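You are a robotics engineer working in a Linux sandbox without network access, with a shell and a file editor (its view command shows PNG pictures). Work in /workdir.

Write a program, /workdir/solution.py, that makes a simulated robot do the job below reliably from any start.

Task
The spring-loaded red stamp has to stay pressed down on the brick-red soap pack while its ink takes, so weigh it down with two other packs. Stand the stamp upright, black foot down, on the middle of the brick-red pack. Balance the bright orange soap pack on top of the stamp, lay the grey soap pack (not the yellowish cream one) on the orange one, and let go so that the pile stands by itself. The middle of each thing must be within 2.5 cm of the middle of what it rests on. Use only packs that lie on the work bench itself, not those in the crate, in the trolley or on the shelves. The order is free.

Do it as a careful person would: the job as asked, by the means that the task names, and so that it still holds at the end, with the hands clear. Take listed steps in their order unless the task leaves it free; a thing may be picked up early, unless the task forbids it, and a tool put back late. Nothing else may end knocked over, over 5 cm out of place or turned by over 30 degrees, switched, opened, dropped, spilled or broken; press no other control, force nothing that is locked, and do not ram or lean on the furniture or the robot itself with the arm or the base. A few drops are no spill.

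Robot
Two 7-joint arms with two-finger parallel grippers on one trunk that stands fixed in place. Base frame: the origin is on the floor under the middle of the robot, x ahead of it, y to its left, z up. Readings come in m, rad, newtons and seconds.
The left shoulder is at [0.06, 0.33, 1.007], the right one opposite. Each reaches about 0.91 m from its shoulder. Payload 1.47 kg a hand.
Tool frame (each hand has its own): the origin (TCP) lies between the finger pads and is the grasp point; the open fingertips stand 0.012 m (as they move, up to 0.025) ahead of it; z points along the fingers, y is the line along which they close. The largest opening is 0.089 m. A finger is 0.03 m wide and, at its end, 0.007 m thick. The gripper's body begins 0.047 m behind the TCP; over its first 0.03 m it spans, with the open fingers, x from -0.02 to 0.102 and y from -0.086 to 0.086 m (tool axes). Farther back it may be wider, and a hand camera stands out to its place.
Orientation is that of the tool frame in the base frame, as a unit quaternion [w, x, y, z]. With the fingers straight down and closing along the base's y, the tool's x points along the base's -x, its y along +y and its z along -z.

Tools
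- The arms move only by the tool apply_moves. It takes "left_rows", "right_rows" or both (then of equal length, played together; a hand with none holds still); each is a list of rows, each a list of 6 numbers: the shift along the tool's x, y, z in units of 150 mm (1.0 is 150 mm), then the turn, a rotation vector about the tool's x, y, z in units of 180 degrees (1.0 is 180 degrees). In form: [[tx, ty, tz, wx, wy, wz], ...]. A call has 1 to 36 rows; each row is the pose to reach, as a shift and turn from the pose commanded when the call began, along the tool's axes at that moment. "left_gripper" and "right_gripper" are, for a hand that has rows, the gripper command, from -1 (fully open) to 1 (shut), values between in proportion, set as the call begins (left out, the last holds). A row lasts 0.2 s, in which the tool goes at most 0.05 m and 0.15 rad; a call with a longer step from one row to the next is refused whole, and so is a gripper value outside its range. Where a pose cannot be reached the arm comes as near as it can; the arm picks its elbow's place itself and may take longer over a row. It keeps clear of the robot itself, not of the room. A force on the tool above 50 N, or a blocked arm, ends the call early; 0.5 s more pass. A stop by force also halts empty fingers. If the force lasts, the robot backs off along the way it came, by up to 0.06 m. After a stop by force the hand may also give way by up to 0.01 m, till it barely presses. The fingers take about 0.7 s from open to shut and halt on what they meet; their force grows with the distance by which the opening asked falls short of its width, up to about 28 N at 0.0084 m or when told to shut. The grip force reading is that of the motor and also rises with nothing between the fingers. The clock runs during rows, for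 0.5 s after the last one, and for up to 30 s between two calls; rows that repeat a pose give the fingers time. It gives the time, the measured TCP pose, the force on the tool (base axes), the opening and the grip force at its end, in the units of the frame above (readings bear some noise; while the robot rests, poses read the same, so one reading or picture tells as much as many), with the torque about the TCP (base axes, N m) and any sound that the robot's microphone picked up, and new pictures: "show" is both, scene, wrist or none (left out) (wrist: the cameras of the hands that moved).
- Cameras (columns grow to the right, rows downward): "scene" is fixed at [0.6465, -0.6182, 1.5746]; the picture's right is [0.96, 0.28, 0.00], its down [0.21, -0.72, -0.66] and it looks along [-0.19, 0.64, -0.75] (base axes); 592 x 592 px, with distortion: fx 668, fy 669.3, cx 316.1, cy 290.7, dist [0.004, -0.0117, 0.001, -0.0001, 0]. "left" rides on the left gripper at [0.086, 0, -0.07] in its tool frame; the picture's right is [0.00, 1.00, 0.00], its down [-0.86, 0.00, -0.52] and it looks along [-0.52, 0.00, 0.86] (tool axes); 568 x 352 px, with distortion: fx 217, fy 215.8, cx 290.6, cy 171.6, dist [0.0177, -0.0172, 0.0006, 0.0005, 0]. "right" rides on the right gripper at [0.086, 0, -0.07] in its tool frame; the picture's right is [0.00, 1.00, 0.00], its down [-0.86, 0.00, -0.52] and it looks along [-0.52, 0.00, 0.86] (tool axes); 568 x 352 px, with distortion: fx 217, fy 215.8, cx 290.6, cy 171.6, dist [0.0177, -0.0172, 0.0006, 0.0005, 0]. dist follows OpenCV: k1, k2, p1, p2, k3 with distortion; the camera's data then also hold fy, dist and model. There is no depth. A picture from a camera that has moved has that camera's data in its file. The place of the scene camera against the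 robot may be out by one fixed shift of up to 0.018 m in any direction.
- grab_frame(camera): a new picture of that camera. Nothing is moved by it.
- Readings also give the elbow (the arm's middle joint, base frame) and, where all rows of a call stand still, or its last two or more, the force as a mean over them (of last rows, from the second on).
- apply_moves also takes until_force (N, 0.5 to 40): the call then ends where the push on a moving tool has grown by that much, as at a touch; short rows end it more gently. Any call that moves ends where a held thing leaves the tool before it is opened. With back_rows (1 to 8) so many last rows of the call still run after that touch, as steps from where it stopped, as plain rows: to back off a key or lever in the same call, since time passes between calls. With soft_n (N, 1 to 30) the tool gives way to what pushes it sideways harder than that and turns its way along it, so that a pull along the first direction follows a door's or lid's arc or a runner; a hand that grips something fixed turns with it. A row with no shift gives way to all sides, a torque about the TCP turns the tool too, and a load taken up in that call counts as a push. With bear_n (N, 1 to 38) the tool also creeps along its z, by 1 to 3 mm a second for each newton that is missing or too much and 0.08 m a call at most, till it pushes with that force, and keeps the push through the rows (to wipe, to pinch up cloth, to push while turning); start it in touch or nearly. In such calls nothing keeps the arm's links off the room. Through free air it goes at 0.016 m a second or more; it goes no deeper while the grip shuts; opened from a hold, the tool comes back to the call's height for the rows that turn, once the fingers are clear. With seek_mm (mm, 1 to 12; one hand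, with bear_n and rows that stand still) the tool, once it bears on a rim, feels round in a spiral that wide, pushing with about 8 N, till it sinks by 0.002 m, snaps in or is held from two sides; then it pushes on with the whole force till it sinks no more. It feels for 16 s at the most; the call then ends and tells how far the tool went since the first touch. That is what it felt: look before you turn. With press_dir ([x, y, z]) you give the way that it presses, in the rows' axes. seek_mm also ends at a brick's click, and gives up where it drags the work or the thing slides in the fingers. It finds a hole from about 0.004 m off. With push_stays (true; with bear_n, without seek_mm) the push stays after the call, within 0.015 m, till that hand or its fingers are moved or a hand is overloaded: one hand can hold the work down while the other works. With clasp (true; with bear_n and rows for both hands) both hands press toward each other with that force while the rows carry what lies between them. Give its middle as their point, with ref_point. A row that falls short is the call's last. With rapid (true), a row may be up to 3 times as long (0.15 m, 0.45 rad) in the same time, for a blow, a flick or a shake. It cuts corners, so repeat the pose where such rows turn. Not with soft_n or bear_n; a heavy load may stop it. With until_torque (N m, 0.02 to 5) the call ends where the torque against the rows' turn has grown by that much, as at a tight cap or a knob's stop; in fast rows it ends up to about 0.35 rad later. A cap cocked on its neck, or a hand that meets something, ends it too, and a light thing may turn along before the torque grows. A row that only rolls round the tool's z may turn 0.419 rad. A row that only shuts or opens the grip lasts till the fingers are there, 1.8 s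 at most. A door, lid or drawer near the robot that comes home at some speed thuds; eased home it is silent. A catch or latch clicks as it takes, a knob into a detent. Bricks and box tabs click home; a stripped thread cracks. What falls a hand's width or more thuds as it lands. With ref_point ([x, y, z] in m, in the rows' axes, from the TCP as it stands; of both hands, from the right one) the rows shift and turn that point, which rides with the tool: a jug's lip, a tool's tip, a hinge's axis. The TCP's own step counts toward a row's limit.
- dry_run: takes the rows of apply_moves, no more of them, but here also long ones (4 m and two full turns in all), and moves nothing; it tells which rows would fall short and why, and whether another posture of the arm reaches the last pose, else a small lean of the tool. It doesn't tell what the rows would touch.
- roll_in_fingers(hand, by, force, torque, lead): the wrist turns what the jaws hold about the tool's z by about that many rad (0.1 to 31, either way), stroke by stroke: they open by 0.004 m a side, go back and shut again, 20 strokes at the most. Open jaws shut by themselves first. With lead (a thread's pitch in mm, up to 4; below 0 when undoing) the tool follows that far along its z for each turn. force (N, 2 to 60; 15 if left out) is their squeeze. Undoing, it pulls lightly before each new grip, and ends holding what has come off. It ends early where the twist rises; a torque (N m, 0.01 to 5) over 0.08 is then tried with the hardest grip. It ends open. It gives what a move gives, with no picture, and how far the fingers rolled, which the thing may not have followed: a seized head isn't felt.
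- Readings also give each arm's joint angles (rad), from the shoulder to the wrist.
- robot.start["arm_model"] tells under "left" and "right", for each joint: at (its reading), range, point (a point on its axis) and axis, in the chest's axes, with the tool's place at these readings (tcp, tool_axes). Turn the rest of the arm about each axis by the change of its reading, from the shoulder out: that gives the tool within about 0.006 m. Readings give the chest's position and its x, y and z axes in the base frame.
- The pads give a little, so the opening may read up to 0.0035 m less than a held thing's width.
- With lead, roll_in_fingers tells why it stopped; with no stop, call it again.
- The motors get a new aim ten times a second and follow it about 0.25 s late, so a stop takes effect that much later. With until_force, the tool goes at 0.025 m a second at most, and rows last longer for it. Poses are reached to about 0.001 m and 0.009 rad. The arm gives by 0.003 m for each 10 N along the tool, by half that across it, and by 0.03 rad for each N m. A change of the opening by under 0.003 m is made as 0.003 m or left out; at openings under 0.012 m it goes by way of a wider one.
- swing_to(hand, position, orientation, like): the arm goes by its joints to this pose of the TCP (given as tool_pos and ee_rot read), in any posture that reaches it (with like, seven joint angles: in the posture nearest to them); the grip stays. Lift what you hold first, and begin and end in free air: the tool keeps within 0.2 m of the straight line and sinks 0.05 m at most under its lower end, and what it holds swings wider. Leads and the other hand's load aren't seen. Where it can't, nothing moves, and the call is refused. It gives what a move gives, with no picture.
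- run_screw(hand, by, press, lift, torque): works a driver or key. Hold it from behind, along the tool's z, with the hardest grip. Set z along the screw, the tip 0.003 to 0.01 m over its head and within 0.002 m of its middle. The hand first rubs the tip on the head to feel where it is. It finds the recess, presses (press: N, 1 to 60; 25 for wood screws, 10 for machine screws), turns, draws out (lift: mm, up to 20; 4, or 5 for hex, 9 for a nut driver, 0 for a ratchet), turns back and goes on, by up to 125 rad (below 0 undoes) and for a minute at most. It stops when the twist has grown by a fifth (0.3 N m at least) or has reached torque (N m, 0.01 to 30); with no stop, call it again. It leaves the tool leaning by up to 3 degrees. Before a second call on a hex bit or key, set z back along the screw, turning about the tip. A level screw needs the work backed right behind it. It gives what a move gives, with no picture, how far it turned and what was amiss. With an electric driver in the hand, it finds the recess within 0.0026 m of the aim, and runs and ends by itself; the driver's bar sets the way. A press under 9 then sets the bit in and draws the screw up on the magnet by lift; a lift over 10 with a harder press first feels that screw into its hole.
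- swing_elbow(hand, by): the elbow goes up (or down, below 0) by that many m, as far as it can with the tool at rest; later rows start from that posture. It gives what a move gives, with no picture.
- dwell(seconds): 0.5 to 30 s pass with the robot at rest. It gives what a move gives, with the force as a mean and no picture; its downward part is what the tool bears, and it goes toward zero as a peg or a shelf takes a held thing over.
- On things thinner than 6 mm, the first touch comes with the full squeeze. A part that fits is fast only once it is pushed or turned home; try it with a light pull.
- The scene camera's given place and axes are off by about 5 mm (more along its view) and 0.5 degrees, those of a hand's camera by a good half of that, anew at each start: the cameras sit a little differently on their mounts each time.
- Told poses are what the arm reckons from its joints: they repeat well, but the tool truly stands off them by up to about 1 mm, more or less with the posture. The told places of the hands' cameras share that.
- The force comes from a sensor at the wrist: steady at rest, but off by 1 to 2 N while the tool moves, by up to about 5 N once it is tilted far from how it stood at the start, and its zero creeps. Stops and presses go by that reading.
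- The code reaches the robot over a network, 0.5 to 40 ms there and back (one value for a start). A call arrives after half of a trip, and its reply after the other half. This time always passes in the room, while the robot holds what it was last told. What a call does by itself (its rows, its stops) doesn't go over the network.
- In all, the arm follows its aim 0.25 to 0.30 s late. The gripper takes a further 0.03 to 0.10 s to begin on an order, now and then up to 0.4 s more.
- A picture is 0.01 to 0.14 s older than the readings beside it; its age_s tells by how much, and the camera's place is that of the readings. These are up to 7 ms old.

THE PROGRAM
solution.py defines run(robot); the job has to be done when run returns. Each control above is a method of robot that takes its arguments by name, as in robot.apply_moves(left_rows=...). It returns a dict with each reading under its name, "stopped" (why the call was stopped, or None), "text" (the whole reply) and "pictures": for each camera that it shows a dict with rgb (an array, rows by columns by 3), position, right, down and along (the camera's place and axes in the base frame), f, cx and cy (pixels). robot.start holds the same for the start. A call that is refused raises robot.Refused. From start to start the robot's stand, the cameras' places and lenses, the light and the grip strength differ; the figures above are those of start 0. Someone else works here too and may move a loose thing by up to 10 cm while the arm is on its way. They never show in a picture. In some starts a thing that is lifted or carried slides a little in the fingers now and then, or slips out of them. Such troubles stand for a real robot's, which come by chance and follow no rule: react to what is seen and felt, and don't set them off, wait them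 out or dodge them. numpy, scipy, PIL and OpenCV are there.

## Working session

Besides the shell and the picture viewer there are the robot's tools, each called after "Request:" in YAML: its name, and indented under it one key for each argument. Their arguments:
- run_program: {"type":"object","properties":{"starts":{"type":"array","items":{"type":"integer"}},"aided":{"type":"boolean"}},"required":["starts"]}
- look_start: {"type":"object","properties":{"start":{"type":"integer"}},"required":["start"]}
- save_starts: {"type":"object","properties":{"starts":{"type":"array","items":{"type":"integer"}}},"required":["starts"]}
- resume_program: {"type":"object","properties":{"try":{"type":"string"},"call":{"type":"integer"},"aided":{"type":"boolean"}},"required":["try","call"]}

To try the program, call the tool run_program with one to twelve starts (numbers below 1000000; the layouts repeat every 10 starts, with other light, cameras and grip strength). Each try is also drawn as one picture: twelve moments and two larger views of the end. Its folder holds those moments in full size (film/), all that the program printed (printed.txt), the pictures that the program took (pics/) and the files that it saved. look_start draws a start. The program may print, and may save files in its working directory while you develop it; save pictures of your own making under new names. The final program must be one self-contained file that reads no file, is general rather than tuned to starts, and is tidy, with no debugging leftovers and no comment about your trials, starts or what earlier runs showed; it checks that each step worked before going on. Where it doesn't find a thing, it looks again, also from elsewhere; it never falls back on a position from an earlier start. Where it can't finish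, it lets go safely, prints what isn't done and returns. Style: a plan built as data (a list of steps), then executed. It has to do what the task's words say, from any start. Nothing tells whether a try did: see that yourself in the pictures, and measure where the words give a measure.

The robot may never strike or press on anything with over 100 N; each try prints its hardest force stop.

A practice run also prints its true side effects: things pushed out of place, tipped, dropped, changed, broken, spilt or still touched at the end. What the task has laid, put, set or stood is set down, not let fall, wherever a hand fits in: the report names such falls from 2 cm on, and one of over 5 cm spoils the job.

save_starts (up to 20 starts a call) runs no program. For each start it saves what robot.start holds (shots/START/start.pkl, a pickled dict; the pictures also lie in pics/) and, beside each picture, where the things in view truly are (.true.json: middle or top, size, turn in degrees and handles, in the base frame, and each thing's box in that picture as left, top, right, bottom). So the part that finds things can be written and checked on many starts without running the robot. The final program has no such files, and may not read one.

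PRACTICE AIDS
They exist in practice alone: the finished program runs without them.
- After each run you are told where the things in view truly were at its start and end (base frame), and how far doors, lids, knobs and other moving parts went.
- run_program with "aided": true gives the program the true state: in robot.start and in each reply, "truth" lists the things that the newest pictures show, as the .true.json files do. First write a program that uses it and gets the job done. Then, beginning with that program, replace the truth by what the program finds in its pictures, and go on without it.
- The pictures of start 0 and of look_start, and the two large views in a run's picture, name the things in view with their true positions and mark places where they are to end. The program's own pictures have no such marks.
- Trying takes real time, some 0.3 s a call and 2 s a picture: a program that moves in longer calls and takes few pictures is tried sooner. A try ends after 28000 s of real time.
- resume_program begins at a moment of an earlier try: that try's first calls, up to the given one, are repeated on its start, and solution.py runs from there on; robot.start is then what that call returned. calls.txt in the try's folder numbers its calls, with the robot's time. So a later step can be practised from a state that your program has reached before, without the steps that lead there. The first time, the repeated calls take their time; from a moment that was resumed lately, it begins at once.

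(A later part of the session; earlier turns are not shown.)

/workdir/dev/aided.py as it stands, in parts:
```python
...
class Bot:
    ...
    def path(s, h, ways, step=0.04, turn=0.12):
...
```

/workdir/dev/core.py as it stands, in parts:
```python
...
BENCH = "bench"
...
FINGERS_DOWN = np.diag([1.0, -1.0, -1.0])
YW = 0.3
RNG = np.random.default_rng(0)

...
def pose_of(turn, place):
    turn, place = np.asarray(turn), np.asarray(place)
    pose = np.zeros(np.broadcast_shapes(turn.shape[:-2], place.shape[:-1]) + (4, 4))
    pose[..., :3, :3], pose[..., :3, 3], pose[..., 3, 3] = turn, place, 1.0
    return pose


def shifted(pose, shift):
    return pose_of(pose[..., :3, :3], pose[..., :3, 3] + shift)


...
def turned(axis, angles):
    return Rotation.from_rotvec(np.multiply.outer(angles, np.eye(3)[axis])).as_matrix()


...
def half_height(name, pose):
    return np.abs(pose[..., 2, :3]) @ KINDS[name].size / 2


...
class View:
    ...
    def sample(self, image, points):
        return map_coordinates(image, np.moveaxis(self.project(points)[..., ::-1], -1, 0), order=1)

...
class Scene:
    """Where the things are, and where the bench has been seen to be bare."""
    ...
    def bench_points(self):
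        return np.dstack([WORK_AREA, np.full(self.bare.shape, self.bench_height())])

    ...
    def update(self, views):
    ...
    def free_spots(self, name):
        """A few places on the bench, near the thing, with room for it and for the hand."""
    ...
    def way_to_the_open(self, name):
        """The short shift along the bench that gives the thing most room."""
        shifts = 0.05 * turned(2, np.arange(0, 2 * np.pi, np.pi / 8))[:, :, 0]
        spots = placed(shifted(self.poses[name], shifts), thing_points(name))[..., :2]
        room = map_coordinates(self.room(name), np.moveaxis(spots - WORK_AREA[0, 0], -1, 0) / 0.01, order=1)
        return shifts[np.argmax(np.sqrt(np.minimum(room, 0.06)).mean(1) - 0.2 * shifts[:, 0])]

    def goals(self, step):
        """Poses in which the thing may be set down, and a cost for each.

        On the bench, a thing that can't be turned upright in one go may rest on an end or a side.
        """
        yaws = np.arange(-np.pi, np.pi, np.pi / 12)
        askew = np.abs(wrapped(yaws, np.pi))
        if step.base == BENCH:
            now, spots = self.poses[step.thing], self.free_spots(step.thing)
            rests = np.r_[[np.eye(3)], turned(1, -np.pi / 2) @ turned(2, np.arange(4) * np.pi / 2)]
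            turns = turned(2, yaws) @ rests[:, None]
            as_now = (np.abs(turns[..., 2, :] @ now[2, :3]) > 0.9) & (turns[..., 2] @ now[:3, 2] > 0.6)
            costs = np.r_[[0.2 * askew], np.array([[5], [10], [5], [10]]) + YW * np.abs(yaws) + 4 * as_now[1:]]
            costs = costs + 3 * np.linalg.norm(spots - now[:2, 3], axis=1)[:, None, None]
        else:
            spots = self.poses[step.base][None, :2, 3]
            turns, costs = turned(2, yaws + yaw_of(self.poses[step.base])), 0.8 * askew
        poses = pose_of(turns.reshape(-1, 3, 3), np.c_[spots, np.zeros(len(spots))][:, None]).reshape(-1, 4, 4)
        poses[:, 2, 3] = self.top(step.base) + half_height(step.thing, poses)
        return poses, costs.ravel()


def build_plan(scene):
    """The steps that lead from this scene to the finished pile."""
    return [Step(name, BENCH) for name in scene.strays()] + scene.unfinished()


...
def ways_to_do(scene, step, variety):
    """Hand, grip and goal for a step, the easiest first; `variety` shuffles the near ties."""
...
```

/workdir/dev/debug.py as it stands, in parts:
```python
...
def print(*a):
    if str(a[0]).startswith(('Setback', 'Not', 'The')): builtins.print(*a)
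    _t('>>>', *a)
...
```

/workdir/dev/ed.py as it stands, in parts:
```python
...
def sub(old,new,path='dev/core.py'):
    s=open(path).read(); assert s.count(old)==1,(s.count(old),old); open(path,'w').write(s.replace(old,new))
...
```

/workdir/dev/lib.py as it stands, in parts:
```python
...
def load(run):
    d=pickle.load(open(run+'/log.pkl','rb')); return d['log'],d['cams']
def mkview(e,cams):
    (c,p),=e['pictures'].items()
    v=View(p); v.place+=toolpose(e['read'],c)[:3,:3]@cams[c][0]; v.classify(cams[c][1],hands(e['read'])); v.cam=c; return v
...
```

```bash
cd /workdir && sed -n 700,1200p dev/core.py
```

```text
        return {f"{hand}_rows": np.c_[local[:, :3, 3] / 0.15, turns / np.pi].tolist()}

    def can_reach(self, hand, *poses):
        path = [between(hand, start, end) for start, end in zip((self.pose(hand), *poses), poses)]
        rows = self.rows(hand, np.concatenate([leg[::-8][::-1] for leg in path]))
        return "every row is in reach" in self.call("dry_run", **rows)["text"]

    def move(self, hand, target, pace=0.03, **options):
        """Go to the pose; tells why the move was stopped, if it was."""
        for _ in range(5):
            path = between(hand, self.pose(hand), target, pace)
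            stopped = self.call("apply_moves", **self.rows(hand, path[:ROWS_PER_CALL]), **options)["stopped"]
            if stopped or len(path) <= ROWS_PER_CALL:
                return stopped
        return "the arm doesn't get there"

    def go(self, hand, target, pace=0.03, **options):
        stopped = self.move(hand, target, pace, **options)
        if stopped:
            raise Setback(stopped)
        distance, angle = difference(self.pose(hand), target)
        if distance > 0.01 or angle > 0.08:
            raise Setback(f"the {hand} hand fell short of its aim")

    def set_fingers(self, hand, opening):
        command = float(np.clip(1 - 2 * opening / FULL_OPENING, -1, 1))
        self.call("apply_moves", **{f"{hand}_rows": [[0.0] * 6] * 5, f"{hand}_gripper": command})


# ------------------------------------------------------------------------------- the worker

class Load:
    """A thing in a hand, with the grip as it was last seen."""

    def __init__(self, hand, name, grip):
        self.hand, self.name, self.grip = hand, name, grip
        self.weight = 0.0
        self.marks = self.looks = self.full_score = None

    def pose(self, tool):
        return tool @ np.linalg.inv(self.grip.tool)

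    def looks_at(self, view, patterns, poses):
        looks = np.concatenate([view.sample(pattern, placed(poses, self.marks)) for pattern in patterns], -1)
        return looks / (np.linalg.norm(looks, axis=-1, keepdims=True) + 1e-9)

    def memorise(self, view, tool):
        """Note where the thing sits in the fingers and how it looks there, before it is lifted."""
        pose = refine(self.name, self.pose(tool), [view], [0.006, 0, 0.006, 0, 0, 0], tool[:3, :3])
        self.grip = self.grip._replace(tool=np.linalg.inv(pose) @ tool)
        part = KINDS[self.name].parts[0]
        half = np.array(part.size) / 2
        points = box_points(-half, half, pitch=0.003)
        eye = (view.place - pose[:3, 3]) @ pose[:3, :3] - part.rise * UP
        points = points[(np.isclose(np.abs(points), half) & (np.sign(points) * eye > half)).any(1)] + part.rise * UP
        self.marks = points[view.sample(1.0 - view.hands, placed(pose, points)) > 0.9]
        self.looks = self.looks_at(view, view.patterns(), pose)
        self.full_score = max(score(self.name, pose[None], [view])[0], 1.0)

    def follow(self, view, tool):
        """Follow a slide between the fingers, by the thing's outline and by its pattern."""
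        patterns = view.patterns()

        def merit(poses):
            likeness = self.looks_at(view, patterns, poses) @ self.looks
            return score(self.name, poses, [view]) / self.full_score + 0.2 * likeness

        def improved(pose, spread):
            return best_pose(merit, pose, np.array([1, 0, 1, 0, 10, 0]) * spread, tool[:3, :3])

        fits = np.array([improved(start, 0.002) for start in (self.pose(tool), improved(self.pose(tool), 0.012))])
        self.grip = self.grip._replace(tool=np.linalg.inv(fits[np.argmax(merit(fits))]) @ tool)


class Worker:
    def __init__(self, robot):
        self.arms = Arms(robot)
        self.scene = Scene()
        self.cameras = {}
        self.load = None
        self.setbacks = 0

    # Looking

    def view(self, hand):
        view, tool = View(self.arms.picture(hand)), self.arms.pose(hand)
        if hand not in self.cameras:
            ahead = self.scene.bench_points()[WORK_AREA[..., 0] > 0.55]
            self.cameras[hand] = view.mount_error(tool, self.arms.opening(hand)), view.bench_colour(ahead)
        mount_error, bench_colour = self.cameras[hand]
        view.place += tool[:3, :3] @ mount_error
        view.classify(bench_colour, [(self.arms.pose(each), self.arms.opening(each)) for each in SIDES])
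        return view

    def views(self, hands=SIDES):
        return [self.view(hand) for hand in hands]

    def stand_by(self, hand, height, target, *busy):
        """Wait beside the pile and the `busy` poses, `height` above the bench, looking at `target`."""
        side, (x, y) = SIDES[hand], self.scene.middle()
        aside = max([0.15] + [side * place + 0.29 for place in (y, *[pose[1, 3] for pose in busy])])
        place = np.array([np.clip(x - 0.18, 0.40, 0.50), side * min(aside, 0.62), self.scene.top(BENCH) + height])
        sight = target - place - 0.11 * UP
        lean = np.arctan2(np.hypot(*sight[:2]), -sight[2]) + CAMERA_TILT - 0.25
        self.travel(hand, pose_of(tool_turn(np.arctan2(sight[1], sight[0]), 0.0, min(lean, 1.4)), place))
        if self.arms.opening(hand) < FULL_OPENING - 0.003:
            self.arms.set_fingers(hand, FULL_OPENING)

    def stand_back(self, hand):
        target = np.r_[self.scene.middle() + [0, 0.12 * SIDES[hand]], self.scene.top(BENCH) + 0.15]
        self.stand_by(hand, 0.30, target)

    def hover(self, hand, place, height):
        """Bring the camera straight above the place, or as near to that as the arm reaches."""
        for back in np.arange(0.0, 0.3, 0.03):
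            tool = pose_of(tool_turn(0.0, 0.0, CAMERA_TILT + 2 * back), place + [-0.05 - back, 0, height])
            if spare_reach(hand, tool) > 0.02:
                break
        self.travel(hand, tool)

    def survey(self, thorough):
        """Find everything; look from above as well if asked to, or if something is missing or astray."""
        for hand in sorted(SIDES, key=lambda hand: SIDES[hand] * self.arms.pose(hand)[1, 3]):
            self.stand_back(hand)
        views = self.views()
        self.scene.update(views)
        thorough = thorough or self.scene.strays()
        for ahead, aside in ((0.0, 0.12), (0.0, 0.38), (0.12, 0.22)):
            if not thorough and not self.scene.missing():
                return
            for hand, side in SIDES.items():
                self.hover(hand, np.r_[self.scene.middle() + [ahead, side * aside], self.scene.top(BENCH)], 0.30)
                views.append(self.view(hand))
                self.stand_back(hand)
            self.scene.update(views)
            thorough = False

    def inspect(self, hand, name):
        """Take a close look at a thing from above."""
        self.hover(hand, np.r_[self.scene.poses[name][:2, 3], self.scene.top(name)], 0.12)
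        self.follow(name, [hand])

    def follow(self, name, hands):
        """Update where a thing is, looking till it lies still."""
        planned = self.scene.poses[name]
        for _ in range(4):
            views, last = self.views(hands), self.scene.poses[name]
            pose = track(name, last, views)
            if difference(pose, planned)[0] > 0.02 or not is_there(name, pose, views, self.scene.poses):
                break
            self.scene.poses[name] = pose
            distance, angle = difference(pose, last)
            if distance < 0.004 and angle < 0.08:
                return
            self.arms.call("dwell", seconds=0.5)
        raise Setback(f"{TITLES[name]} has moved")

    def check_base(self, step, view):
        """Make sure that the pile has stayed where it was inspected."""
        poses = self.scene.poses
        if (difference(track("brick", poses["brick"], [view]), poses["brick"])[0] > 0.012
                or not is_there(step.base, poses[step.base], [view], poses)):
            raise Setback(f"{TITLES[step.base]} has moved")

    def check_load(self):
        """Make sure that the thing is still held, and see how it sits in the fingers."""
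        load = self.load
        if not self.is_holding():
            raise Setback(f"{TITLES[load.name]} is not in the fingers")
        view, tool = self.view(load.hand), self.arms.pose(load.hand)
        if load.marks is None:
            load.memorise(view, tool)
        else:
            load.follow(view, tool)
        if not is_there(load.name, load.pose(tool), [view], {}, share=0.25):
            raise Setback(f"can't see how {TITLES[load.name]} sits in the fingers")
        self.scene.poses[load.name] = load.pose(tool)

    def is_holding(self):
        return self.load is not None and abs(self.arms.opening(self.load.hand) - self.load.grip.width) < 0.007

    # Moving

    def safe_height(self, hand, target):
        """The lowest TCP height at which the hand and its load clear everything on the way."""
        points, carried = hand_points(self.arms.opening(hand)), None
        if self.load and self.load.hand == hand:
            carried = self.load.name
            points = np.r_[points, placed(np.linalg.inv(self.load.grip.tool), thing_points(carried))]
        start = self.arms.pose(hand)
        path = np.r_[start[None], between(hand, start, target)]
        points = placed(path, points)
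        over_things = self.scene.way_out(points, UP, 0.015, carried) - 0.015
        over_clutter = self.scene.top(BENCH) + CLUTTER_HEIGHT - points[..., 2].min(1)
        return np.max(path[:, 2, 3] + np.maximum(over_things, over_clutter)) + CLEARANCE

    def rise(self, hand, height):
        tool = self.arms.pose(hand)
        if height > tool[2, 3] + 0.004:
            self.arms.go(hand, shifted(tool, (height - tool[2, 3]) * UP), pace=0.02)

    def travel(self, hand, target):
        """Up, across and down to the pose."""
        distance, angle = difference(self.arms.pose(hand), target)
        if distance < 0.015 and angle < 0.05:
            return
        height = self.safe_height(hand, target)
        self.rise(hand, height)
        if height > target[2, 3] + 0.004:
            self.arms.go(hand, shifted(target, (height - target[2, 3]) * UP))
        self.arms.go(hand, target)

    # Picking up and setting down

    def pick(self, hand, name, grip):
        def tool(height):
            at_grip = self.scene.poses[name] @ grip.tool
            return shifted(at_grip, height * approach(at_grip))

        self.inspect(hand, name)
        self.arms.set_fingers(hand, grip.opening)
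        self.travel(hand, tool(grip.depth + 0.038))
        self.follow(name, SIDES)
        self.arms.go(hand, tool(grip.depth + 0.038))
        self.arms.go(hand, tool(0.0), pace=0.005, until_force=5)
        empty = self.arms.upward_force(hand)
        self.load = Load(hand, name, grip)
        self.arms.set_fingers(hand, 0.0)
        self.check_load()
        self.arms.go(hand, shifted(self.arms.pose(hand), 0.02 * UP), pace=0.005)
        self.load.weight = empty - self.arms.upward_force(hand)

    def aim(self, goals, costs):
        """The best of the goals for the load, given how it sits in the fingers."""
        load = self.load
        goal = best_goal(self.scene, load.hand, load.name, load.grip, goals, costs)
        if goal is None:
            raise Setback(f"no way to set {TITLES[load.name]} down as it is held")
        return goal

    def put(self, step):
        load, hand = self.load, self.load.hand
        self.rise(hand, self.safe_height(hand, self.arms.pose(hand)))
        self.check_load()
        goal = self.aim(*self.scene.goals(step))
        self.travel(hand, shifted(goal @ load.grip.tool, CLEARANCE * UP))
        for _ in range(4):
            self.line_up(step, goal)
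            self.touch_down()
            self.check_load()
            if step.base == BENCH or np.linalg.norm((self.scene.poses[load.name] - goal)[:2, 3]) < 0.005:
                return self.release()
            self.arms.go(hand, shifted(self.arms.pose(hand), 0.025 * UP), pace=0.005)
        raise Setback(f"can't centre {TITLES[load.name]}")

    def line_up(self, step, goal):
        """Bring the load to just above its goal, making up for any slide in the fingers."""
        load, hand = self.load, self.load.hand
        for _ in range(6):
            self.check_load()
            if step.base != BENCH:
                self.check_base(step, self.view(OTHER[hand]))
            target = shifted(self.aim(goal[None], 0.0) @ load.grip.tool, 0.012 * UP)
            distance, angle = difference(self.arms.pose(hand), target)
            if distance < 0.003 and angle < 0.06:
                return
            self.rise(hand, target[2, 3])
            self.arms.go(hand, target, pace=0.008)

    def touch_down(self):
        """Lower the load until what is under it bears its weight."""
        hand = self.load.hand
        borne = self.arms.upward_force(hand) + max(self.load.weight - 0.3, 0.8)
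        self.arms.move(hand, shifted(self.arms.pose(hand), -0.03 * UP), pace=0.002, until_force=2.0)
        for _ in range(16):
            lacking = borne - self.arms.upward_force(hand)
            if not self.is_holding():
                raise Setback(f"{TITLES[self.load.name]} is not in the fingers")
            if lacking <= 0:
                return
            self.arms.move(hand, shifted(self.arms.pose(hand), -(0.002 if lacking > 0.7 else 0.001) * UP))
        raise Setback(f"felt nothing under {TITLES[self.load.name]}")

    def release(self):
        load, self.load = self.load, None
        self.arms.set_fingers(load.hand, load.grip.opening)
        tool = self.arms.pose(load.hand)
        self.arms.go(load.hand, shifted(tool, 0.06 * approach(tool)), pace=0.008)

    def drag(self, name):
        """Slide a thing that can't be gripped toward the open bench, with shut fingers on its top."""
        shift = self.scene.way_to_the_open(name)
        ways = ways_to_drag(self.scene, name, shift)
        if not ways:
            raise Setback(f"no way to take {TITLES[name]}")
        hand, tool = ways[0]
        self.stand_by(OTHER[hand], 0.25, tool[:3, 3], tool)
        self.inspect(hand, name)
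        self.arms.set_fingers(hand, 0.0)
        self.travel(hand, shifted(tool, 0.02 * UP))
        if not self.arms.move(hand, shifted(tool, -0.02 * UP), pace=0.003, until_force=3):
            raise Setback(f"felt nothing of {TITLES[name]}")
        for way in (0.0, 1.0):
            self.arms.move(hand, shifted(self.arms.pose(hand), way * shift), pace=0.004,
                           bear_n=8, press_dir=(-UP @ tool[:3, :3]).tolist())
        self.rise(hand, self.arms.pose(hand)[2, 3] + 0.04)

    # Steps

    def choose(self, step):
        """A hand and a grip for the step, or None; the other hand takes its place to watch."""
        variety = 0.05 * min(self.setbacks, 10)
        for hand, grip, goal in itertools.islice(ways_to_do(self.scene, step, variety), 12):
            start, end = self.scene.poses[step.thing] @ grip.tool, goal @ grip.tool
            self.stand_by(OTHER[hand], 0.25, goal[:3, 3], start, end)
            if self.arms.can_reach(hand, shifted(start, 0.12 * UP), start, shifted(end, 0.08 * UP), end):
                return hand, grip
        return None

    def execute(self, step):
        """Make the step hold. A thing that is crowded or has toppled takes more than one move."""
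        print(f"Setting {TITLES[step.thing]} on {TITLES[step.base]}.")
        for _ in range(4):
            if {step.thing, step.base} & set(self.scene.missing()):
                raise Setback("can't find " + " and ".join(TITLES[name] for name in self.scene.missing()))
            way = self.choose(step)
            if way is None:
                self.drag(step.thing)
            else:
                if step.base != BENCH:
                    self.inspect(way[0], step.base)
                self.pick(way[0], step.thing, way[1])
                self.put(step)
            self.survey(thorough=step.base == BENCH)
            if self.scene.holds(step):
                return
            if build_plan(self.scene)[0] != step:
                break
        raise Setback(f"{TITLES[step.thing]} isn't standing on {TITLES[step.base]}")

    def let_go(self):
        """Leave both hands empty, setting down whatever is still held."""
        if self.is_holding():
            try:
                self.put(Step(self.load.name, BENCH))
            except Setback:
                if self.is_holding():
                    hand = self.load.hand
                    self.arms.move(hand, shifted(self.arms.pose(hand), -0.25 * UP), pace=0.005, until_force=4)
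        if self.load:
            self.release()


def run(robot):
    worker = Worker(robot)
    scene, searches = worker.scene, 0
    while True:
        try:
            worker.let_go()
            worker.survey(thorough=worker.setbacks > 0)
            searches = searches + 1 if scene.missing() else 0
            if worker.setbacks >= MAX_SETBACKS or searches >= MAX_SEARCHES:
                break
            for step in build_plan(scene):
                worker.execute(step)
            if not scene.unfinished():
                break
            raise Setback("the pile is out of true")
        except Setback as setback:
            print(f"Setback: {setback}.")
            worker.setbacks += 1
            if worker.setbacks > MAX_SETBACKS + 2:
                break
    for step in scene.unfinished():
        print(f"Not done: {TITLES[step.thing]} is not on {TITLES[step.base]}.")
    if not scene.unfinished():
        print("The pile stands.")
```

```bash
cd /workdir && cat dev/simplan.py dev/ed.py dev/build.sh dev/debug.py dev/lib.py; ls runs; nproc
```

```text
import sys; sys.path.insert(0,'dev')
from lib import *
import copy, collections
rng=np.random.default_rng(int(sys.argv[1])); N=int(sys.argv[2])
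base=[]
for r in ('012_start0','012_start4','012_start2'):
    log,cams=load('runs/'+r); s=Scene(); s.update([mkview(e,cams) for e in log[:2]]); base.append(s)
    ex=[e for e in log if e['tag']=='survey'][2:6]
    for e in ex: v=mkview(e,cams); s.bare|=v.sample(v.bare.astype(float),s.bench_points())>.5
ims=[cv2.resize(np.dstack([(s.room('orange')*2000).clip(0,255)]*3).astype(np.uint8)[::-1,::-1],None,fx=4,fy=4,interpolation=0) for s in base]
for im,s in zip(ims,base):
    for p in s.free_spots('orange'): cv2.circle(im,(int((0.65-p[1])*400),int((0.9-p[0])*400)),4,(255,0,0),-1)
save(ims,3)
REST={'flat':np.eye(3),'side':turned(0,np.pi/2),'end':turned(1,np.pi/2),'down':turned(0,np.pi)}
st=collections.defaultdict(list)
for k in range(N):
    s=copy.deepcopy(base[k%3]); n=['stamp','orange','grey'][rng.integers(3)]
    b=s.poses['brick']
    for step in PILE:
        if step.thing==n: break
        s.poses[step.thing]=shifted(b,(s.top(step.base)+KINDS[step.thing].size[2]/2-b[2,3])*UP)
    rest=rng.choice(['flat','side','side','end'] if n!='stamp' else ['flat','side','side','side','end','down'])
    while True:
        yaw=rng.uniform(-np.pi,np.pi) if n=='stamp' or rng.random()<.3 else rng.normal(0,.2)+np.pi*rng.integers(2)
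        p=pose_of(turned(2,yaw)@REST[rest],b[:3,3]+[rng.uniform(-.06,.11),rng.uniform(-.2,.2),0]); p[2,3]=s.bench+half_height(n,p)
        pts=placed(p,thing_points(n))
        if all((np.abs((pts-q[:3,3])@q[:3,:3])>np.array(KINDS[m].size)/2+.002).any(1).all() for m,q in s.poses.items() if m!=n): break
    s.poses[n]=p; hist=[]; t=time.time()
    for m in range(6):
        plan=build_plan(s); step=plan[0]
        w=next(ways_to_do(s,step,0),None)
        if w is None:
            sh=s.way_to_the_open(step.thing); d=ways_to_drag(s,step.thing,sh)
            if not d: hist.append('STUCK'); break
            s.poses[step.thing]=shifted(s.poses[step.thing],sh); hist.append('drag'); continue
        h,g,goal=w; a0=np.degrees(tool_angles(h,s.poses[n]@g.tool)); a1=np.degrees(tool_angles(h,goal@g.tool))
        hist.append(f"{h[0]}{'P' if step.base!=BENCH else ''}({a0[0]:.0f},{a0[2]:.0f}>{a1[0]:.0f},{a1[2]:.0f} lv{np.linalg.norm(((goal@g.tool)-goal)[:2,3])*1000:.0f} d{g.depth*1000:.0f} up{np.abs(goal[2,:3]).argmax()})")
        s.poses[step.thing]=goal
        if step.base!=BENCH: break
    else: hist.append('LOOP')
    st[n,rest].append(len(hist))
    if len(sys.argv)>3 or hist[-1] in('STUCK','LOOP') or len(hist)>{'flat':2,'side':4-(n=='stamp'),'end':2,'down':3}[rest]: print(n,rest,(p-b)[:2,3]*1000,'%.0f'%np.degrees(wrapped(yaw)),' '.join(hist),'%.1fs'%(time.time()-t))
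for k,v in sorted(st.items()): print(k,collections.Counter(v))
import sys,re
def sub(old,new,path='dev/core.py'):
    s=open(path).read(); assert s.count(old)==1,(s.count(old),old); open(path,'w').write(s.replace(old,new))
def func(name,new,path='dev/core.py',indent='    '):
    """replace a def (method if indent) by new text"""
    s=open(path).read()
    m=list(re.finditer(r'^'+indent+r'def '+name+r'\(.*?(?=^\s*?\n(?:'+(indent+r'\S|\n?\S' if indent else r'\n\S')+r')|\Z)',s,re.S|re.M)); assert len(m)==1,(name,len(m))
    open(path,'w').write(s[:m[0].start()]+new.strip('\n')+'\n'*bool(new.strip())+s[m[0].end()+(not new.strip()):])
cd /workdir; cat dev/core.py dev/debug.py "$@" > solution.py; python3 -c "import ast;ast.parse(open('solution.py').read())"


# =========================== development wrapper (not part of the final program)
import pickle, sys, time, traceback, builtins
np.set_printoptions(precision=1, suppress=True, linewidth=200)
_NAMES = {'self-inking stamp': 'stamp', 'turmeric soap pack': 'brick', 'sticky herbal soap pack': 'orange', 'dusty rose soap pack': 'grey'}
_f = open('trace.txt', 'w'); _log = []; _truth = {}; _W = []; _n = [0]
def _t(*a):
    builtins.print(f"[{_n[0]} {_W[0].arms.reading['clock'] if _W else 0:.0f}s]", *a, file=_f, flush=True)
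def print(*a):
    if str(a[0]).startswith(('Setback', 'Not', 'The')): builtins.print(*a)
    _t('>>>', *a)
def _stack():
    return '/'.join(f.name for f in traceback.extract_stack() if hasattr(Worker, f.name) and f.name not in ('execute', 'view', 'views'))
def _err(n, pose):
    if n not in _truth: return ''
    t = _truth[n]; c = np.array(t['centre']); p = pose[:3, 3] + (0.006 * pose[:3, 2] if n == 'stamp' else 0)
    yaw = np.degrees(wrapped(yaw_of(pose) - np.radians(t['yaw'] - (0 if n == 'stamp' else 90)), np.pi))
    return f"{n} d{(p - c) * 1000} yaw {yaw:.0f} tilt {np.degrees(np.arccos(np.clip(pose[2, 2], -1, 1))):.0f}/{t['tilt']}"
_call = Arms.call
def _call2(self, control, **kw):
    r = _call(self, control, **kw)
    _n[0] += 1
    held = _W[0].load.name if _W[0].load else None
    for t in r.get('truth') or []:
        n = _NAMES.get(t['name'])
        if n:
            if n in _truth and n != held and np.linalg.norm(np.subtract(t['centre'], _truth[n]['centre'])) > 0.004:
                _t('  TRUE', n, _truth[n]['centre'], '->', t['centre'], t['yaw'], t['tilt'])
            _truth[n] = t
    if r.get('stopped') and not 'touch_down' in _stack(): _t('  stopped', _stack(), r['stopped'])
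    if control == 'dry_run' and 'every row' not in r['text']: _t('  dry', r['text'][:200])
    if 'sound' in r.get('text', ''): _t('  SOUND', [l for l in r['text'].split('\n') if 'sound' in l])
    if control == 'grab_frame':
        _log.append(dict(n=_n[0], tag=_stack(), held=held, pictures=r['pictures'], truth=dict(_truth), poses=dict(_W[0].scene.poses),
                         read={k: v for k, v in self.reading.items() if k not in ('pictures', 'truth', 'text')}))
    return r
Arms.call = _call2
def _after(cls, name, report):
    f = getattr(cls, name)
    def g(self, *a, **k):
        t = time.process_time(); r = f(self, *a, **k); report(self, r, time.process_time() - t, *a); return r
    setattr(cls, name, g)
_after(Scene, 'update', lambda s, r, t, v: _t(f'survey {len(v)} {t:.1f}s bench {s.bench}', ' | '.join(_err(n, p) or f'{n} {p[:3,3]*1000} {p[2,2]:.2f}' for n, p in s.poses.items()), 'MISSING' * bool(s.missing()), s.missing() or '', 'strays', s.strays()))
_after(Worker, 'follow', lambda s, r, t, n, v: _t(f' follow {_stack()}', _err(n, s.scene.poses[n])))
_track = track
def track(name, pose, views):
    r = _track(name, pose, views)
    d, a = difference(r, pose)
    if 'check_base' in _stack() or d > 0.004 or a > 0.08: _t(f'   track {_stack()} {name} {d*1000:.1f} {np.degrees(a):.0f}')
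    return r
_after(Worker, 'drag', lambda s, r, t, n: _t('dragged', n))
_after(Load, '__init__', lambda s, r, t, h, n, g: setattr(s, 'first', g.tool))
_after(Worker, 'aim', lambda s, r, t, g, c: len(g) > 30 and _t(' aim', r[:3, 3] * 1000, 'up', r[2, :3], np.degrees(tool_angles(s.load.hand, r @ s.load.grip.tool))))
def _slide(s):
    d = np.linalg.inv(s.load.first) @ s.load.grip.tool; d = np.linalg.inv(d)
    g = s.load.first; m = (np.linalg.inv(s.load.grip.tool) - np.linalg.inv(g))[:3, 3] * 1000
    return f"slide {m} {np.degrees(Rotation.from_matrix(d[:3,:3]).as_rotvec()[1]):.0f}"
_after(Worker, 'check_load', lambda s, r, t: _t(f' load {_stack()} {t:.1f}s', _slide(s), _err(s.load.name, s.scene.poses[s.load.name]), 'w', s.arms.opening(s.load.hand)))
_after(Worker, 'choose', lambda s, r, t, step: _t(f'choose {t:.1f}s', step, r and (r[0], np.degrees(tool_angles(r[0], s.scene.poses[step.thing] @ r[1].tool)), np.array(r[1][1:4]) * 1000)))
_after(Worker, 'touch_down', lambda s, r, t: _t(' touched', s.load.weight, s.arms.reading[s.load.hand + '_ft_force'], np.degrees(tool_angles(s.load.hand, s.arms.pose(s.load.hand)))))
_after(Worker, '__init__', lambda s, r, t, robot: _W.append(s))
_run = run
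def run(robot):
    try:
        _run(robot)
    finally:
        _t('END', {n: (t['centre'], t['tilt']) for n, t in _truth.items()})
        pickle.dump(dict(log=_log, cams=_W[0].cameras), open('log.pkl', 'wb'))
import sys, pickle, glob, time, numpy as np, cv2
sys.path.insert(0,'dev')
from core import *
import core
np.set_printoptions(precision=1,suppress=True,linewidth=180)
def toolpose(r,h):
    q=r[h+'_ee_rot']; return pose_of(Rotation.from_quat([*q[1:],q[0]]).as_matrix(),r[h+'_tool_pos'])
def truepose(n,t):
    c=np.array(t['centre']); R=turned(2,np.radians(t['yaw']-(0 if n=='stamp' else 90)))
    return pose_of(R,c-UP*(0.006 if n=='stamp' else 0))
def hands(r): return [(toolpose(r,h),r[h+'_gripper_width']) for h in('left','right')]
def err(a,b,axes=np.eye(3)):
    return np.r_[axes.T@(a[:3,3]-b[:3,3])*1000,np.degrees(axes.T@Rotation.from_matrix(a[:3,:3]@b[:3,:3].T).as_rotvec())]
def load(run):
    d=pickle.load(open(run+'/log.pkl','rb')); return d['log'],d['cams']
def mkview(e,cams):
    (c,p),=e['pictures'].items()
    v=View(p); v.place+=toolpose(e['read'],c)[:3,:3]@cams[c][0]; v.classify(cams[c][1],hands(e['read'])); v.cam=c; return v
COL={'red':(255,0,0),'brick':(170,80,40),'orange':(255,190,0),'grey':(90,140,255),'black':(0,0,0)}
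def draw(v,poses={},label=''):
    im=v.rgb.astype(np.uint8).copy(); m=np.full_like(im,128)
    w=np.diff(np.diff(v.sums['red'],axis=0),axis=1); m[w<-.5]=220; m[v.bare]=255; m[v.hands]=(0,110,0)
    for c in('grey','orange'): m[np.abs(np.diff(np.diff(v.sums[c],axis=0),axis=1)-.3)<.01]=(255,130,255)
    for c,k in list(v.masks.items())[::-1]: m[k&(m[...,1]!=130)|k&(c!='black')]=COL[c]
    for x in(im,m):
        for n,pose in poses.items():
            for part in KINDS[n].parts:
                c=(v.project(placed(pose,part_corners(part)))*16).astype(np.int32)
                cv2.polylines(x,[cv2.convexHull(c)],True,(0,255,255),1,cv2.LINE_AA,4)
    cv2.putText(im,label,(3,14),0,0.5,(255,255,0),1)
    return np.hstack([im,m])
def save(ims,cols=1,scale=1.0):
    ims=list(ims); ims+=[ims[0]*0]*(-len(ims)%cols)
    W=np.vstack([np.hstack(ims[i:i+cols]) for i in range(0,len(ims),cols)])
    cv2.imwrite('my/m.png',cv2.resize(W[...,::-1],None,fx=scale,fy=scale,interpolation=cv2.INTER_AREA))
if __name__=='__main__':
    log,cams=load(sys.argv[1]); ns=[int(x) for x in sys.argv[2].split(',')]
    es=[min(log,key=lambda e:abs(e['n']-n)) for n in ns]
    nxt=lambda e: next((x for x in log if x['n']>e['n']+(1 if 'survey' in e['tag'] or 'line_up' in e['tag'] else 0)),e)
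    save([draw(mkview(e,cams),nxt(e)['poses'] if len(sys.argv)>5 else {},f"{e['n']} {e['tag']}") for e in es],int(sys.argv[3]),float(sys.argv[4]))
003_start0
004_start1
004_start10
004_start2
004_start3
004_start4
004_start5
004_start6
004_start7
004_start8
004_start9
005_start1
005_start10
005_start3
005_start4
005_start5
005_start8
007_start0
008_start0
008_start1
008_start2
008_start3
008_start4
008_start5
008_start6
008_start7
008_start8
008_start9
009_start1
010_start1
011_start0
011_start1
011_start3
012_start0
012_start2
012_start4
012_start5
2
```

```bash
cd /workdir && python3 - <<'E'
import sys; sys.path.insert(0,'dev')
from ed import *
sub("YW = 0.3\n","")
sub("""            costs = np.r_[[0.2 * askew], np.array([[5], [10], [5], [10]]) + YW * np.abs(yaws) + 4 * as_now[1:]]
""","""            on_end, on_side = 5 + 2 * np.maximum(np.abs(yaws) - 1.1, 0), np.full(len(yaws), 10)
            costs = np.r_[[0.2 * askew], [on_end, on_side, on_end, on_side] + 4 * as_now[1:]]
""")
E
time python3 dev/simplan.py 1 150
```

```text
grey end [-25.4 -95.1] -35 r(55,28>-30,28 lv0 d32 up0) r(60,83>0,-7 lv6 d58 up2) rP(0,21>-0,21 lv0 d26 up2) 0.9s
grey end [  23.  -114.9] 167 r(77,28>135,28 lv0 d32 up0) r(45,83>-0,-7 lv6 d58 up2) rP(0,21>2,21 lv0 d26 up2) 0.6s
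grey end [  8.3 -81.9] 3 r(93,83>-30,83 lv0 d58 up0) r(60,83>-0,-7 lv6 d58 up2) rP(0,21>-0,21 lv0 d26 up2) 0.6s
stamp side [ 73.1 -99.5] -76 drag r(14,0>-45,0 lv17 d9 up1) r(135,-7>75,83 lv8 d9 up2) rP(-15,21>2,21 lv0 d16 up2) 0.4s
orange end [ 106.5 -121. ] 6 r(6,21>120,21 lv0 d36 up0) r(-60,76>-0,-14 lv7 d64 up2) rP(0,21>2,21 lv0 d24 up2) 0.4s
stamp end [-33.2 -89.5] 12 drag r(12,-14>0,76 lv15 d15 up2) rP(0,21>-0,21 lv0 d16 up2) 0.5s
orange end [   6.9 -145.1] -6 r(-6,21>120,21 lv0 d36 up0) r(-60,76>0,-14 lv7 d64 up2) rP(0,21>2,21 lv0 d24 up2) 0.7s
orange end [ 17.6 156.7] -44 l(136,14>-15,14 lv0 d36 up0) l(-15,83>-165,-7 lv7 d64 up2) lP(15,21>-0,21 lv0 d24 up2) 0.6s
stamp side [ 98.  149.4] 100 l(10,14>-45,14 lv17 d9 up1) l(-45,14>15,14 lv17 d9 up1) l(15,14>-45,14 lv17 d9 up1) l(-45,14>15,14 lv17 d9 up1) l(15,14>-45,14 lv17 d9 up1) l(-45,14>15,14 lv17 d9 up1) LOOP 0.8s
grey end [100.8 121.7] 55 l(55,14>-120,14 lv0 d32 up0) l(-120,-28>0,62 lv32 d32 up2) lP(0,21>-0,21 lv0 d26 up2) 0.6s
stamp down [ 74.9 -72.6] -65 r(115,-21>90,69 lv22 d16 up0) r(90,34>-120,34 lv17 d15 up0) r(-120,-21>0,69 lv3 d27 up2) rP(0,21>2,21 lv0 d16 up2) 0.7s
orange end [ -5.8 100.8] -21 r(-21,21>120,21 lv0 d36 up0) r(-60,76>0,-14 lv7 d64 up2) rP(0,21>2,21 lv0 d24 up2) 0.8s
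stamp side [ 43.2 -99.1] -64 drag r(26,21>-30,21 lv17 d0 up1) r(150,-14>90,76 lv17 d0 up2) rP(0,21>-0,21 lv0 d16 up2) 0.6s
stamp side [   1.8 -110.6] 27 drag drag drag drag drag drag LOOP 2.1s
stamp side [  99.9 -106.6] 63 drag r(-27,14>30,14 lv17 d9 up1) r(30,14>-30,14 lv17 d8 up1) r(-30,14>30,14 lv17 d8 up1) r(30,14>-30,14 lv17 d8 up1) r(-30,14>30,14 lv17 d8 up1) LOOP 0.8s
orange end [  5.6 154.3] -12 l(-12,76>-105,76 lv0 d64 up0) r(75,69>180,-21 lv71 d0 up2) lP(0,21>2,21 lv0 d24 up2) 0.5s
orange end [  21.9 -125.6] 2 r(2,21>120,21 lv0 d36 up0) r(-60,76>-0,-14 lv7 d64 up2) rP(0,21>2,21 lv0 d24 up2) 0.5s
grey end [ 13.3 181.2] -1 l(-1,21>-120,21 lv0 d32 up0) l(-120,-28>0,62 lv32 d32 up2) rP(0,21>2,21 lv0 d26 up2) 0.5s
grey end [-20.2 161.6] 10 l(10,21>-120,21 lv0 d32 up0) l(-120,-28>0,62 lv32 d32 up2) rP(0,21>2,21 lv0 d26 up2) 0.7s
orange end [ 88.9 159.1] -8 l(-8,21>-105,21 lv0 d35 up0) l(-105,-28>0,62 lv35 d36 up2) lP(0,21>-0,21 lv0 d24 up2) 0.6s
grey end [  59.1 -177. ] 25 r(25,21>120,21 lv0 d32 up0) r(120,-28>0,62 lv32 d32 up2) rP(0,21>2,21 lv0 d26 up2) 0.6s
grey end [35.8 95.8] 52 l(52,-7>-120,-7 lv0 d32 up0) l(-120,-28>0,62 lv32 d32 up2) lP(0,21>2,21 lv0 d26 up2) 0.5s
orange end [  67.8 -119.1] -6 r(-6,21>120,21 lv0 d35 up0) r(-60,76>-0,-14 lv7 d64 up2) rP(0,21>2,21 lv0 d24 up2) 0.4s
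grey end [  30.8 -191.9] -16 r(-16,21>120,21 lv0 d32 up0) r(120,-28>0,62 lv32 d32 up2) rP(0,21>2,21 lv0 d26 up2) 0.4s
orange end [ 28.6 114.9] 6 r(6,21>120,21 lv0 d36 up0) r(-60,76>-0,-14 lv7 d64 up2) rP(0,21>2,21 lv0 d24 up2) 0.5s
('grey', np.str_('end')) Counter({3: 9, 2: 6})
('grey', np.str_('flat')) Counter({1: 13, 2: 3})
('grey', np.str_('side')) Counter({3: 9, 4: 7})
('orange', np.str_('end')) Counter({3: 9, 2: 4})
('orange', np.str_('flat')) Counter({1: 12, 2: 1})
('orange', np.str_('side')) Counter({3: 24, 4: 3})
('stamp', np.str_('down')) Counter({3: 9, 4: 1})
('stamp', np.str_('end')) Counter({2: 5, 3: 1})
('stamp', np.str_('flat')) Counter({1: 12})
('stamp', np.str_('side')) Counter({2: 15, 7: 3, 4: 2, 3: 2})
real	1m4.127s
user	1m55.971s
sys	0m0.343s
```

```bash
cd /workdir && python3 - <<'E'
import sys; sys.path.insert(0,'dev')
from ed import *
sub("""            on_end, on_side = 5 + 2 * np.maximum(np.abs(yaws) - 1.1, 0), np.full(len(yaws), 10)
""","""            on_end, on_side = 5 + 2 * np.maximum(np.abs(yaws) - 1.1, 0), 10 + 2 * np.maximum(1.8 - np.abs(yaws), 0)
""")
E
sed -i "s/>{'flat':2,'side':4-(n=='stamp'),'end':2,'down':3}/>{'flat':2,'side':4-(n=='stamp'),'end':3,'down':3}/" dev/simplan.py
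export OMP_NUM_THREADS=1 OPENBLAS_NUM_THREADS=1; (python3 dev/simplan.py 1 150 > /tmp/a1 &  python3 dev/simplan.py 2 150 > /tmp/a2; wait); cat /tmp/a1 /tmp/a2
```

```text
stamp side [ 73.1 -99.5] -76 drag r(14,0>-105,0 lv17 d9 up1) r(75,-7>75,83 lv8 d9 up2) rP(-15,21>2,21 lv0 d16 up2) 0.4s
stamp side [ 98.  149.4] 100 l(10,14>-45,14 lv17 d9 up1) l(-45,14>15,14 lv17 d9 up1) l(15,14>-45,14 lv17 d9 up1) l(-45,14>15,14 lv17 d9 up1) l(15,14>-45,14 lv17 d9 up1) l(-45,14>15,14 lv17 d9 up1) LOOP 0.8s
stamp down [ 74.9 -72.6] -65 r(115,-21>90,69 lv22 d16 up0) r(90,34>-120,34 lv17 d15 up0) r(-120,-21>0,69 lv3 d27 up2) rP(0,21>2,21 lv0 d16 up2) 0.6s
stamp side [ 43.2 -99.1] -64 drag r(26,21>-105,21 lv17 d0 up1) r(75,-7>90,83 lv8 d9 up2) rP(0,21>-0,21 lv0 d16 up2) 0.6s
stamp side [   1.8 -110.6] 27 drag drag drag drag drag drag LOOP 1.8s
stamp side [  99.9 -106.6] 63 drag r(-27,14>30,14 lv17 d9 up1) r(30,14>-30,14 lv17 d8 up1) r(-30,14>30,14 lv17 d8 up1) r(30,14>-30,14 lv17 d8 up1) r(-30,14>30,14 lv17 d8 up1) LOOP 0.7s
('grey', np.str_('end')) Counter({3: 9, 2: 6})
('grey', np.str_('flat')) Counter({1: 13, 2: 3})
('grey', np.str_('side')) Counter({3: 9, 4: 7})
('orange', np.str_('end')) Counter({3: 9, 2: 4})
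('orange', np.str_('flat')) Counter({1: 12, 2: 1})
('orange', np.str_('side')) Counter({3: 24, 4: 3})
('stamp', np.str_('down')) Counter({3: 9, 4: 1})
('stamp', np.str_('end')) Counter({2: 5, 3: 1})
('stamp', np.str_('flat')) Counter({1: 12})
('stamp', np.str_('side')) Counter({2: 15, 7: 3, 4: 2, 3: 2})
stamp side [ 95.7 167.8] 37 l(-53,21>15,21 lv17 d0 up1) l(15,28>-45,28 lv17 d0 up1) l(-45,28>15,28 lv17 d0 up1) l(15,28>-45,28 lv17 d0 up1) l(-45,28>15,28 lv17 d0 up1) l(15,28>-45,28 lv17 d0 up1) LOOP 0.5s
stamp side [ -24.1 -105.9] -97 drag drag drag drag drag drag LOOP 1.8s
stamp down [59.1 80.5] 18 drag l(18,69>60,-21 lv22 d16 up0) l(-120,-14>0,76 lv3 d27 up2) lP(0,21>-0,21 lv0 d16 up2) 0.9s
stamp side [  28.1 -110.2] 87 drag drag drag drag drag drag LOOP 1.1s
stamp side [ 105.8 -132.4] 52 drag r(-38,14>30,14 lv17 d9 up1) r(30,14>-30,14 lv17 d8 up1) r(-30,14>30,14 lv17 d8 up1) r(30,14>-30,14 lv17 d8 up1) r(-30,14>30,14 lv17 d8 up1) LOOP 0.7s
('grey', np.str_('end')) Counter({3: 15, 2: 7})
('grey', np.str_('flat')) Counter({1: 9, 2: 2})
('grey', np.str_('side')) Counter({3: 14, 4: 6})
('orange', np.str_('end')) Counter({2: 7, 3: 7})
('orange', np.str_('flat')) Counter({1: 7, 2: 1})
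('orange', np.str_('side')) Counter({3: 28})
('stamp', np.str_('down')) Counter({3: 11, 4: 1})
('stamp', np.str_('end')) Counter({2: 5, 3: 2})
('stamp', np.str_('flat')) Counter({1: 5})
('stamp', np.str_('side')) Counter({2: 17, 7: 4, 3: 2})
```

```bash
cd /workdir && cat > /tmp/dbg.py <<'E'
import sys; sys.path.insert(0,'dev')
from lib import *
import copy
base=[]
for r in ('012_start0','012_start4','012_start2'):
    log,cams=load('runs/'+r); s=Scene(); s.update([mkview(e,cams) for e in log[:2]]); base.append(s)
    ex=[e for e in log if e['tag']=='survey'][2:6]
    for e in ex: v=mkview(e,cams); s.bare|=v.sample(v.bare.astype(float),s.bench_points())>.5
for s0 in base:
  for off,yaw in (((.098,.149),100),((.1,-.107),63),((.0018,-.1106),27),((-.024,-.106),-97)):
    s=copy.deepcopy(s0); b=s.poses['brick']; n='stamp'
    p=pose_of(turned(2,np.radians(yaw))@turned(0,np.pi/2),b[:3,3]+[*off,0]); p[2,3]=s.bench+half_height(n,p); s.poses[n]=p
    print('brick',b[:2,3]*1000,off,'spots',(s.free_spots(n)*100).round().astype(int).tolist())
    for m in range(3):
        step=build_plan(s)[0]
        w=next(ways_to_do(s,step,0),None)
        if w is None:
            sh=s.way_to_the_open(n); s.poses[n]=shifted(s.poses[n],sh); print('   drag',sh*1000); continue
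        s.poses[n]=w[2]; print('   ',w[0],w[2][:3,3]*1000,'top dir',w[2][:3,2]*10)
        if step.base!=BENCH: break
E
python3 /tmp/dbg.py
```

```text
brick [621.6 -99. ] (0.098, 0.149) spots [[73, 6], [61, 35], [61, 42], [68, 34], [61, 49], [61, -44], [68, 41], [62, 56]]
    left [730.  60. 869.] top dir [ 7.1 -7.1  0. ]
    left [730.  60. 869.] top dir [9.7 2.6 0. ]
    left [730.  60. 869.] top dir [ 7.1 -7.1  0. ]
brick [621.6 -99. ] (0.1, -0.107) spots [[61, -44], [61, -52], [68, -44], [79, -21], [68, -52], [73, 6], [61, 35], [75, -51]]
   drag [50.  0.  0.]
    right [ 790. -210.  869.] top dir [8.7 5.  0. ]
    right [ 790. -210.  869.] top dir [ 8.7 -5.   0. ]
brick [621.6 -99. ] (0.0018, -0.1106) spots [[61, -44], [61, -52], [68, -44], [68, -52], [79, -21], [73, 6], [61, 35], [75, -51]]
   drag [-50.   0.   0.]
   drag [50.  0.  0.]
   drag [-50.   0.   0.]
brick [621.6 -99. ] (-0.024, -0.106) spots [[61, -44], [61, -52], [68, -44], [68, -52], [73, 6], [79, -21], [61, 35], [75, -51]]
   drag [50.  0.  0.]
   drag [-50.   0.   0.]
   drag [50.  0.  0.]
brick [573.   -0.7] (0.098, 0.149) spots [[68, 16], [56, 44], [56, 52], [63, 45], [56, -34], [63, 53], [76, 30], [56, -42]]
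    left [680.  160.  868.7] top dir [ 7.1 -7.1  0. ]
    left [680.  160.  868.7] top dir [9.7 2.6 0. ]
    left [680.  160.  868.7] top dir [ 7.1 -7.1  0. ]
brick [573.   -0.7] (0.1, -0.107) spots [[56, -34], [56, -42], [63, -35], [56, -50], [74, -11], [63, -43], [56, -57], [75, -18]]
   drag [50.  0.  0.]
    right [ 740.  -110.   868.7] top dir [8.7 5.  0. ]
    right [ 750.  -180.   868.7] top dir [ 8.7 -5.   0. ]
brick [573.   -0.7] (0.0018, -0.1106) spots [[56, -34], [56, -42], [63, -35], [56, -50], [56, -57], [63, -43], [74, -11], [68, 16]]
   drag [-50.   0.   0.]
   drag [50.  0.  0.]
   drag [-50.   0.   0.]
brick [573.   -0.7] (-0.024, -0.106) spots [[56, -34], [56, -42], [56, -50], [63, -35], [56, -57], [63, -43], [68, 16], [56, 44]]
   drag [50.  0.  0.]
   drag [-50.   0.   0.]
   drag [50.  0.  0.]
brick [572.8 -49.1] (0.098, 0.149) spots [[68, 11], [56, 49], [57, 56], [56, -39], [63, 48], [56, -47], [76, 26], [74, -14]]
    left [680.  110.  868.9] top dir [ 7.1 -7.1  0. ]
    left [680.  110.  868.9] top dir [9.7 2.6 0. ]
    left [680.  110.  868.9] top dir [ 7.1 -7.1  0. ]
brick [572.8 -49.1] (0.1, -0.107) spots [[56, -39], [56, -47], [63, -40], [56, -55], [74, -16], [63, -48], [75, -23], [70, -38]]
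    right [ 740.  -160.   888.9] top dir [ 0.  0. 10.]
    right [572.8 -49.1 944.3] top dir [ 0.  0. 10.]
brick [572.8 -49.1] (0.0018, -0.1106) spots [[56, -39], [56, -47], [63, -40], [56, -55], [63, -48], [74, -16], [68, 11], [70, -38]]
   drag [-50.   0.   0.]
   drag [50.  0.  0.]
   drag [-50.   0.   0.]
brick [572.8 -49.1] (-0.024, -0.106) spots [[56, -39], [56, -47], [56, -55], [63, -40], [63, -48], [68, 11], [70, -38], [74, -16]]
   drag [50.  0.  0.]
   drag [-50.   0.   0.]
   drag [50.  0.  0.]
```

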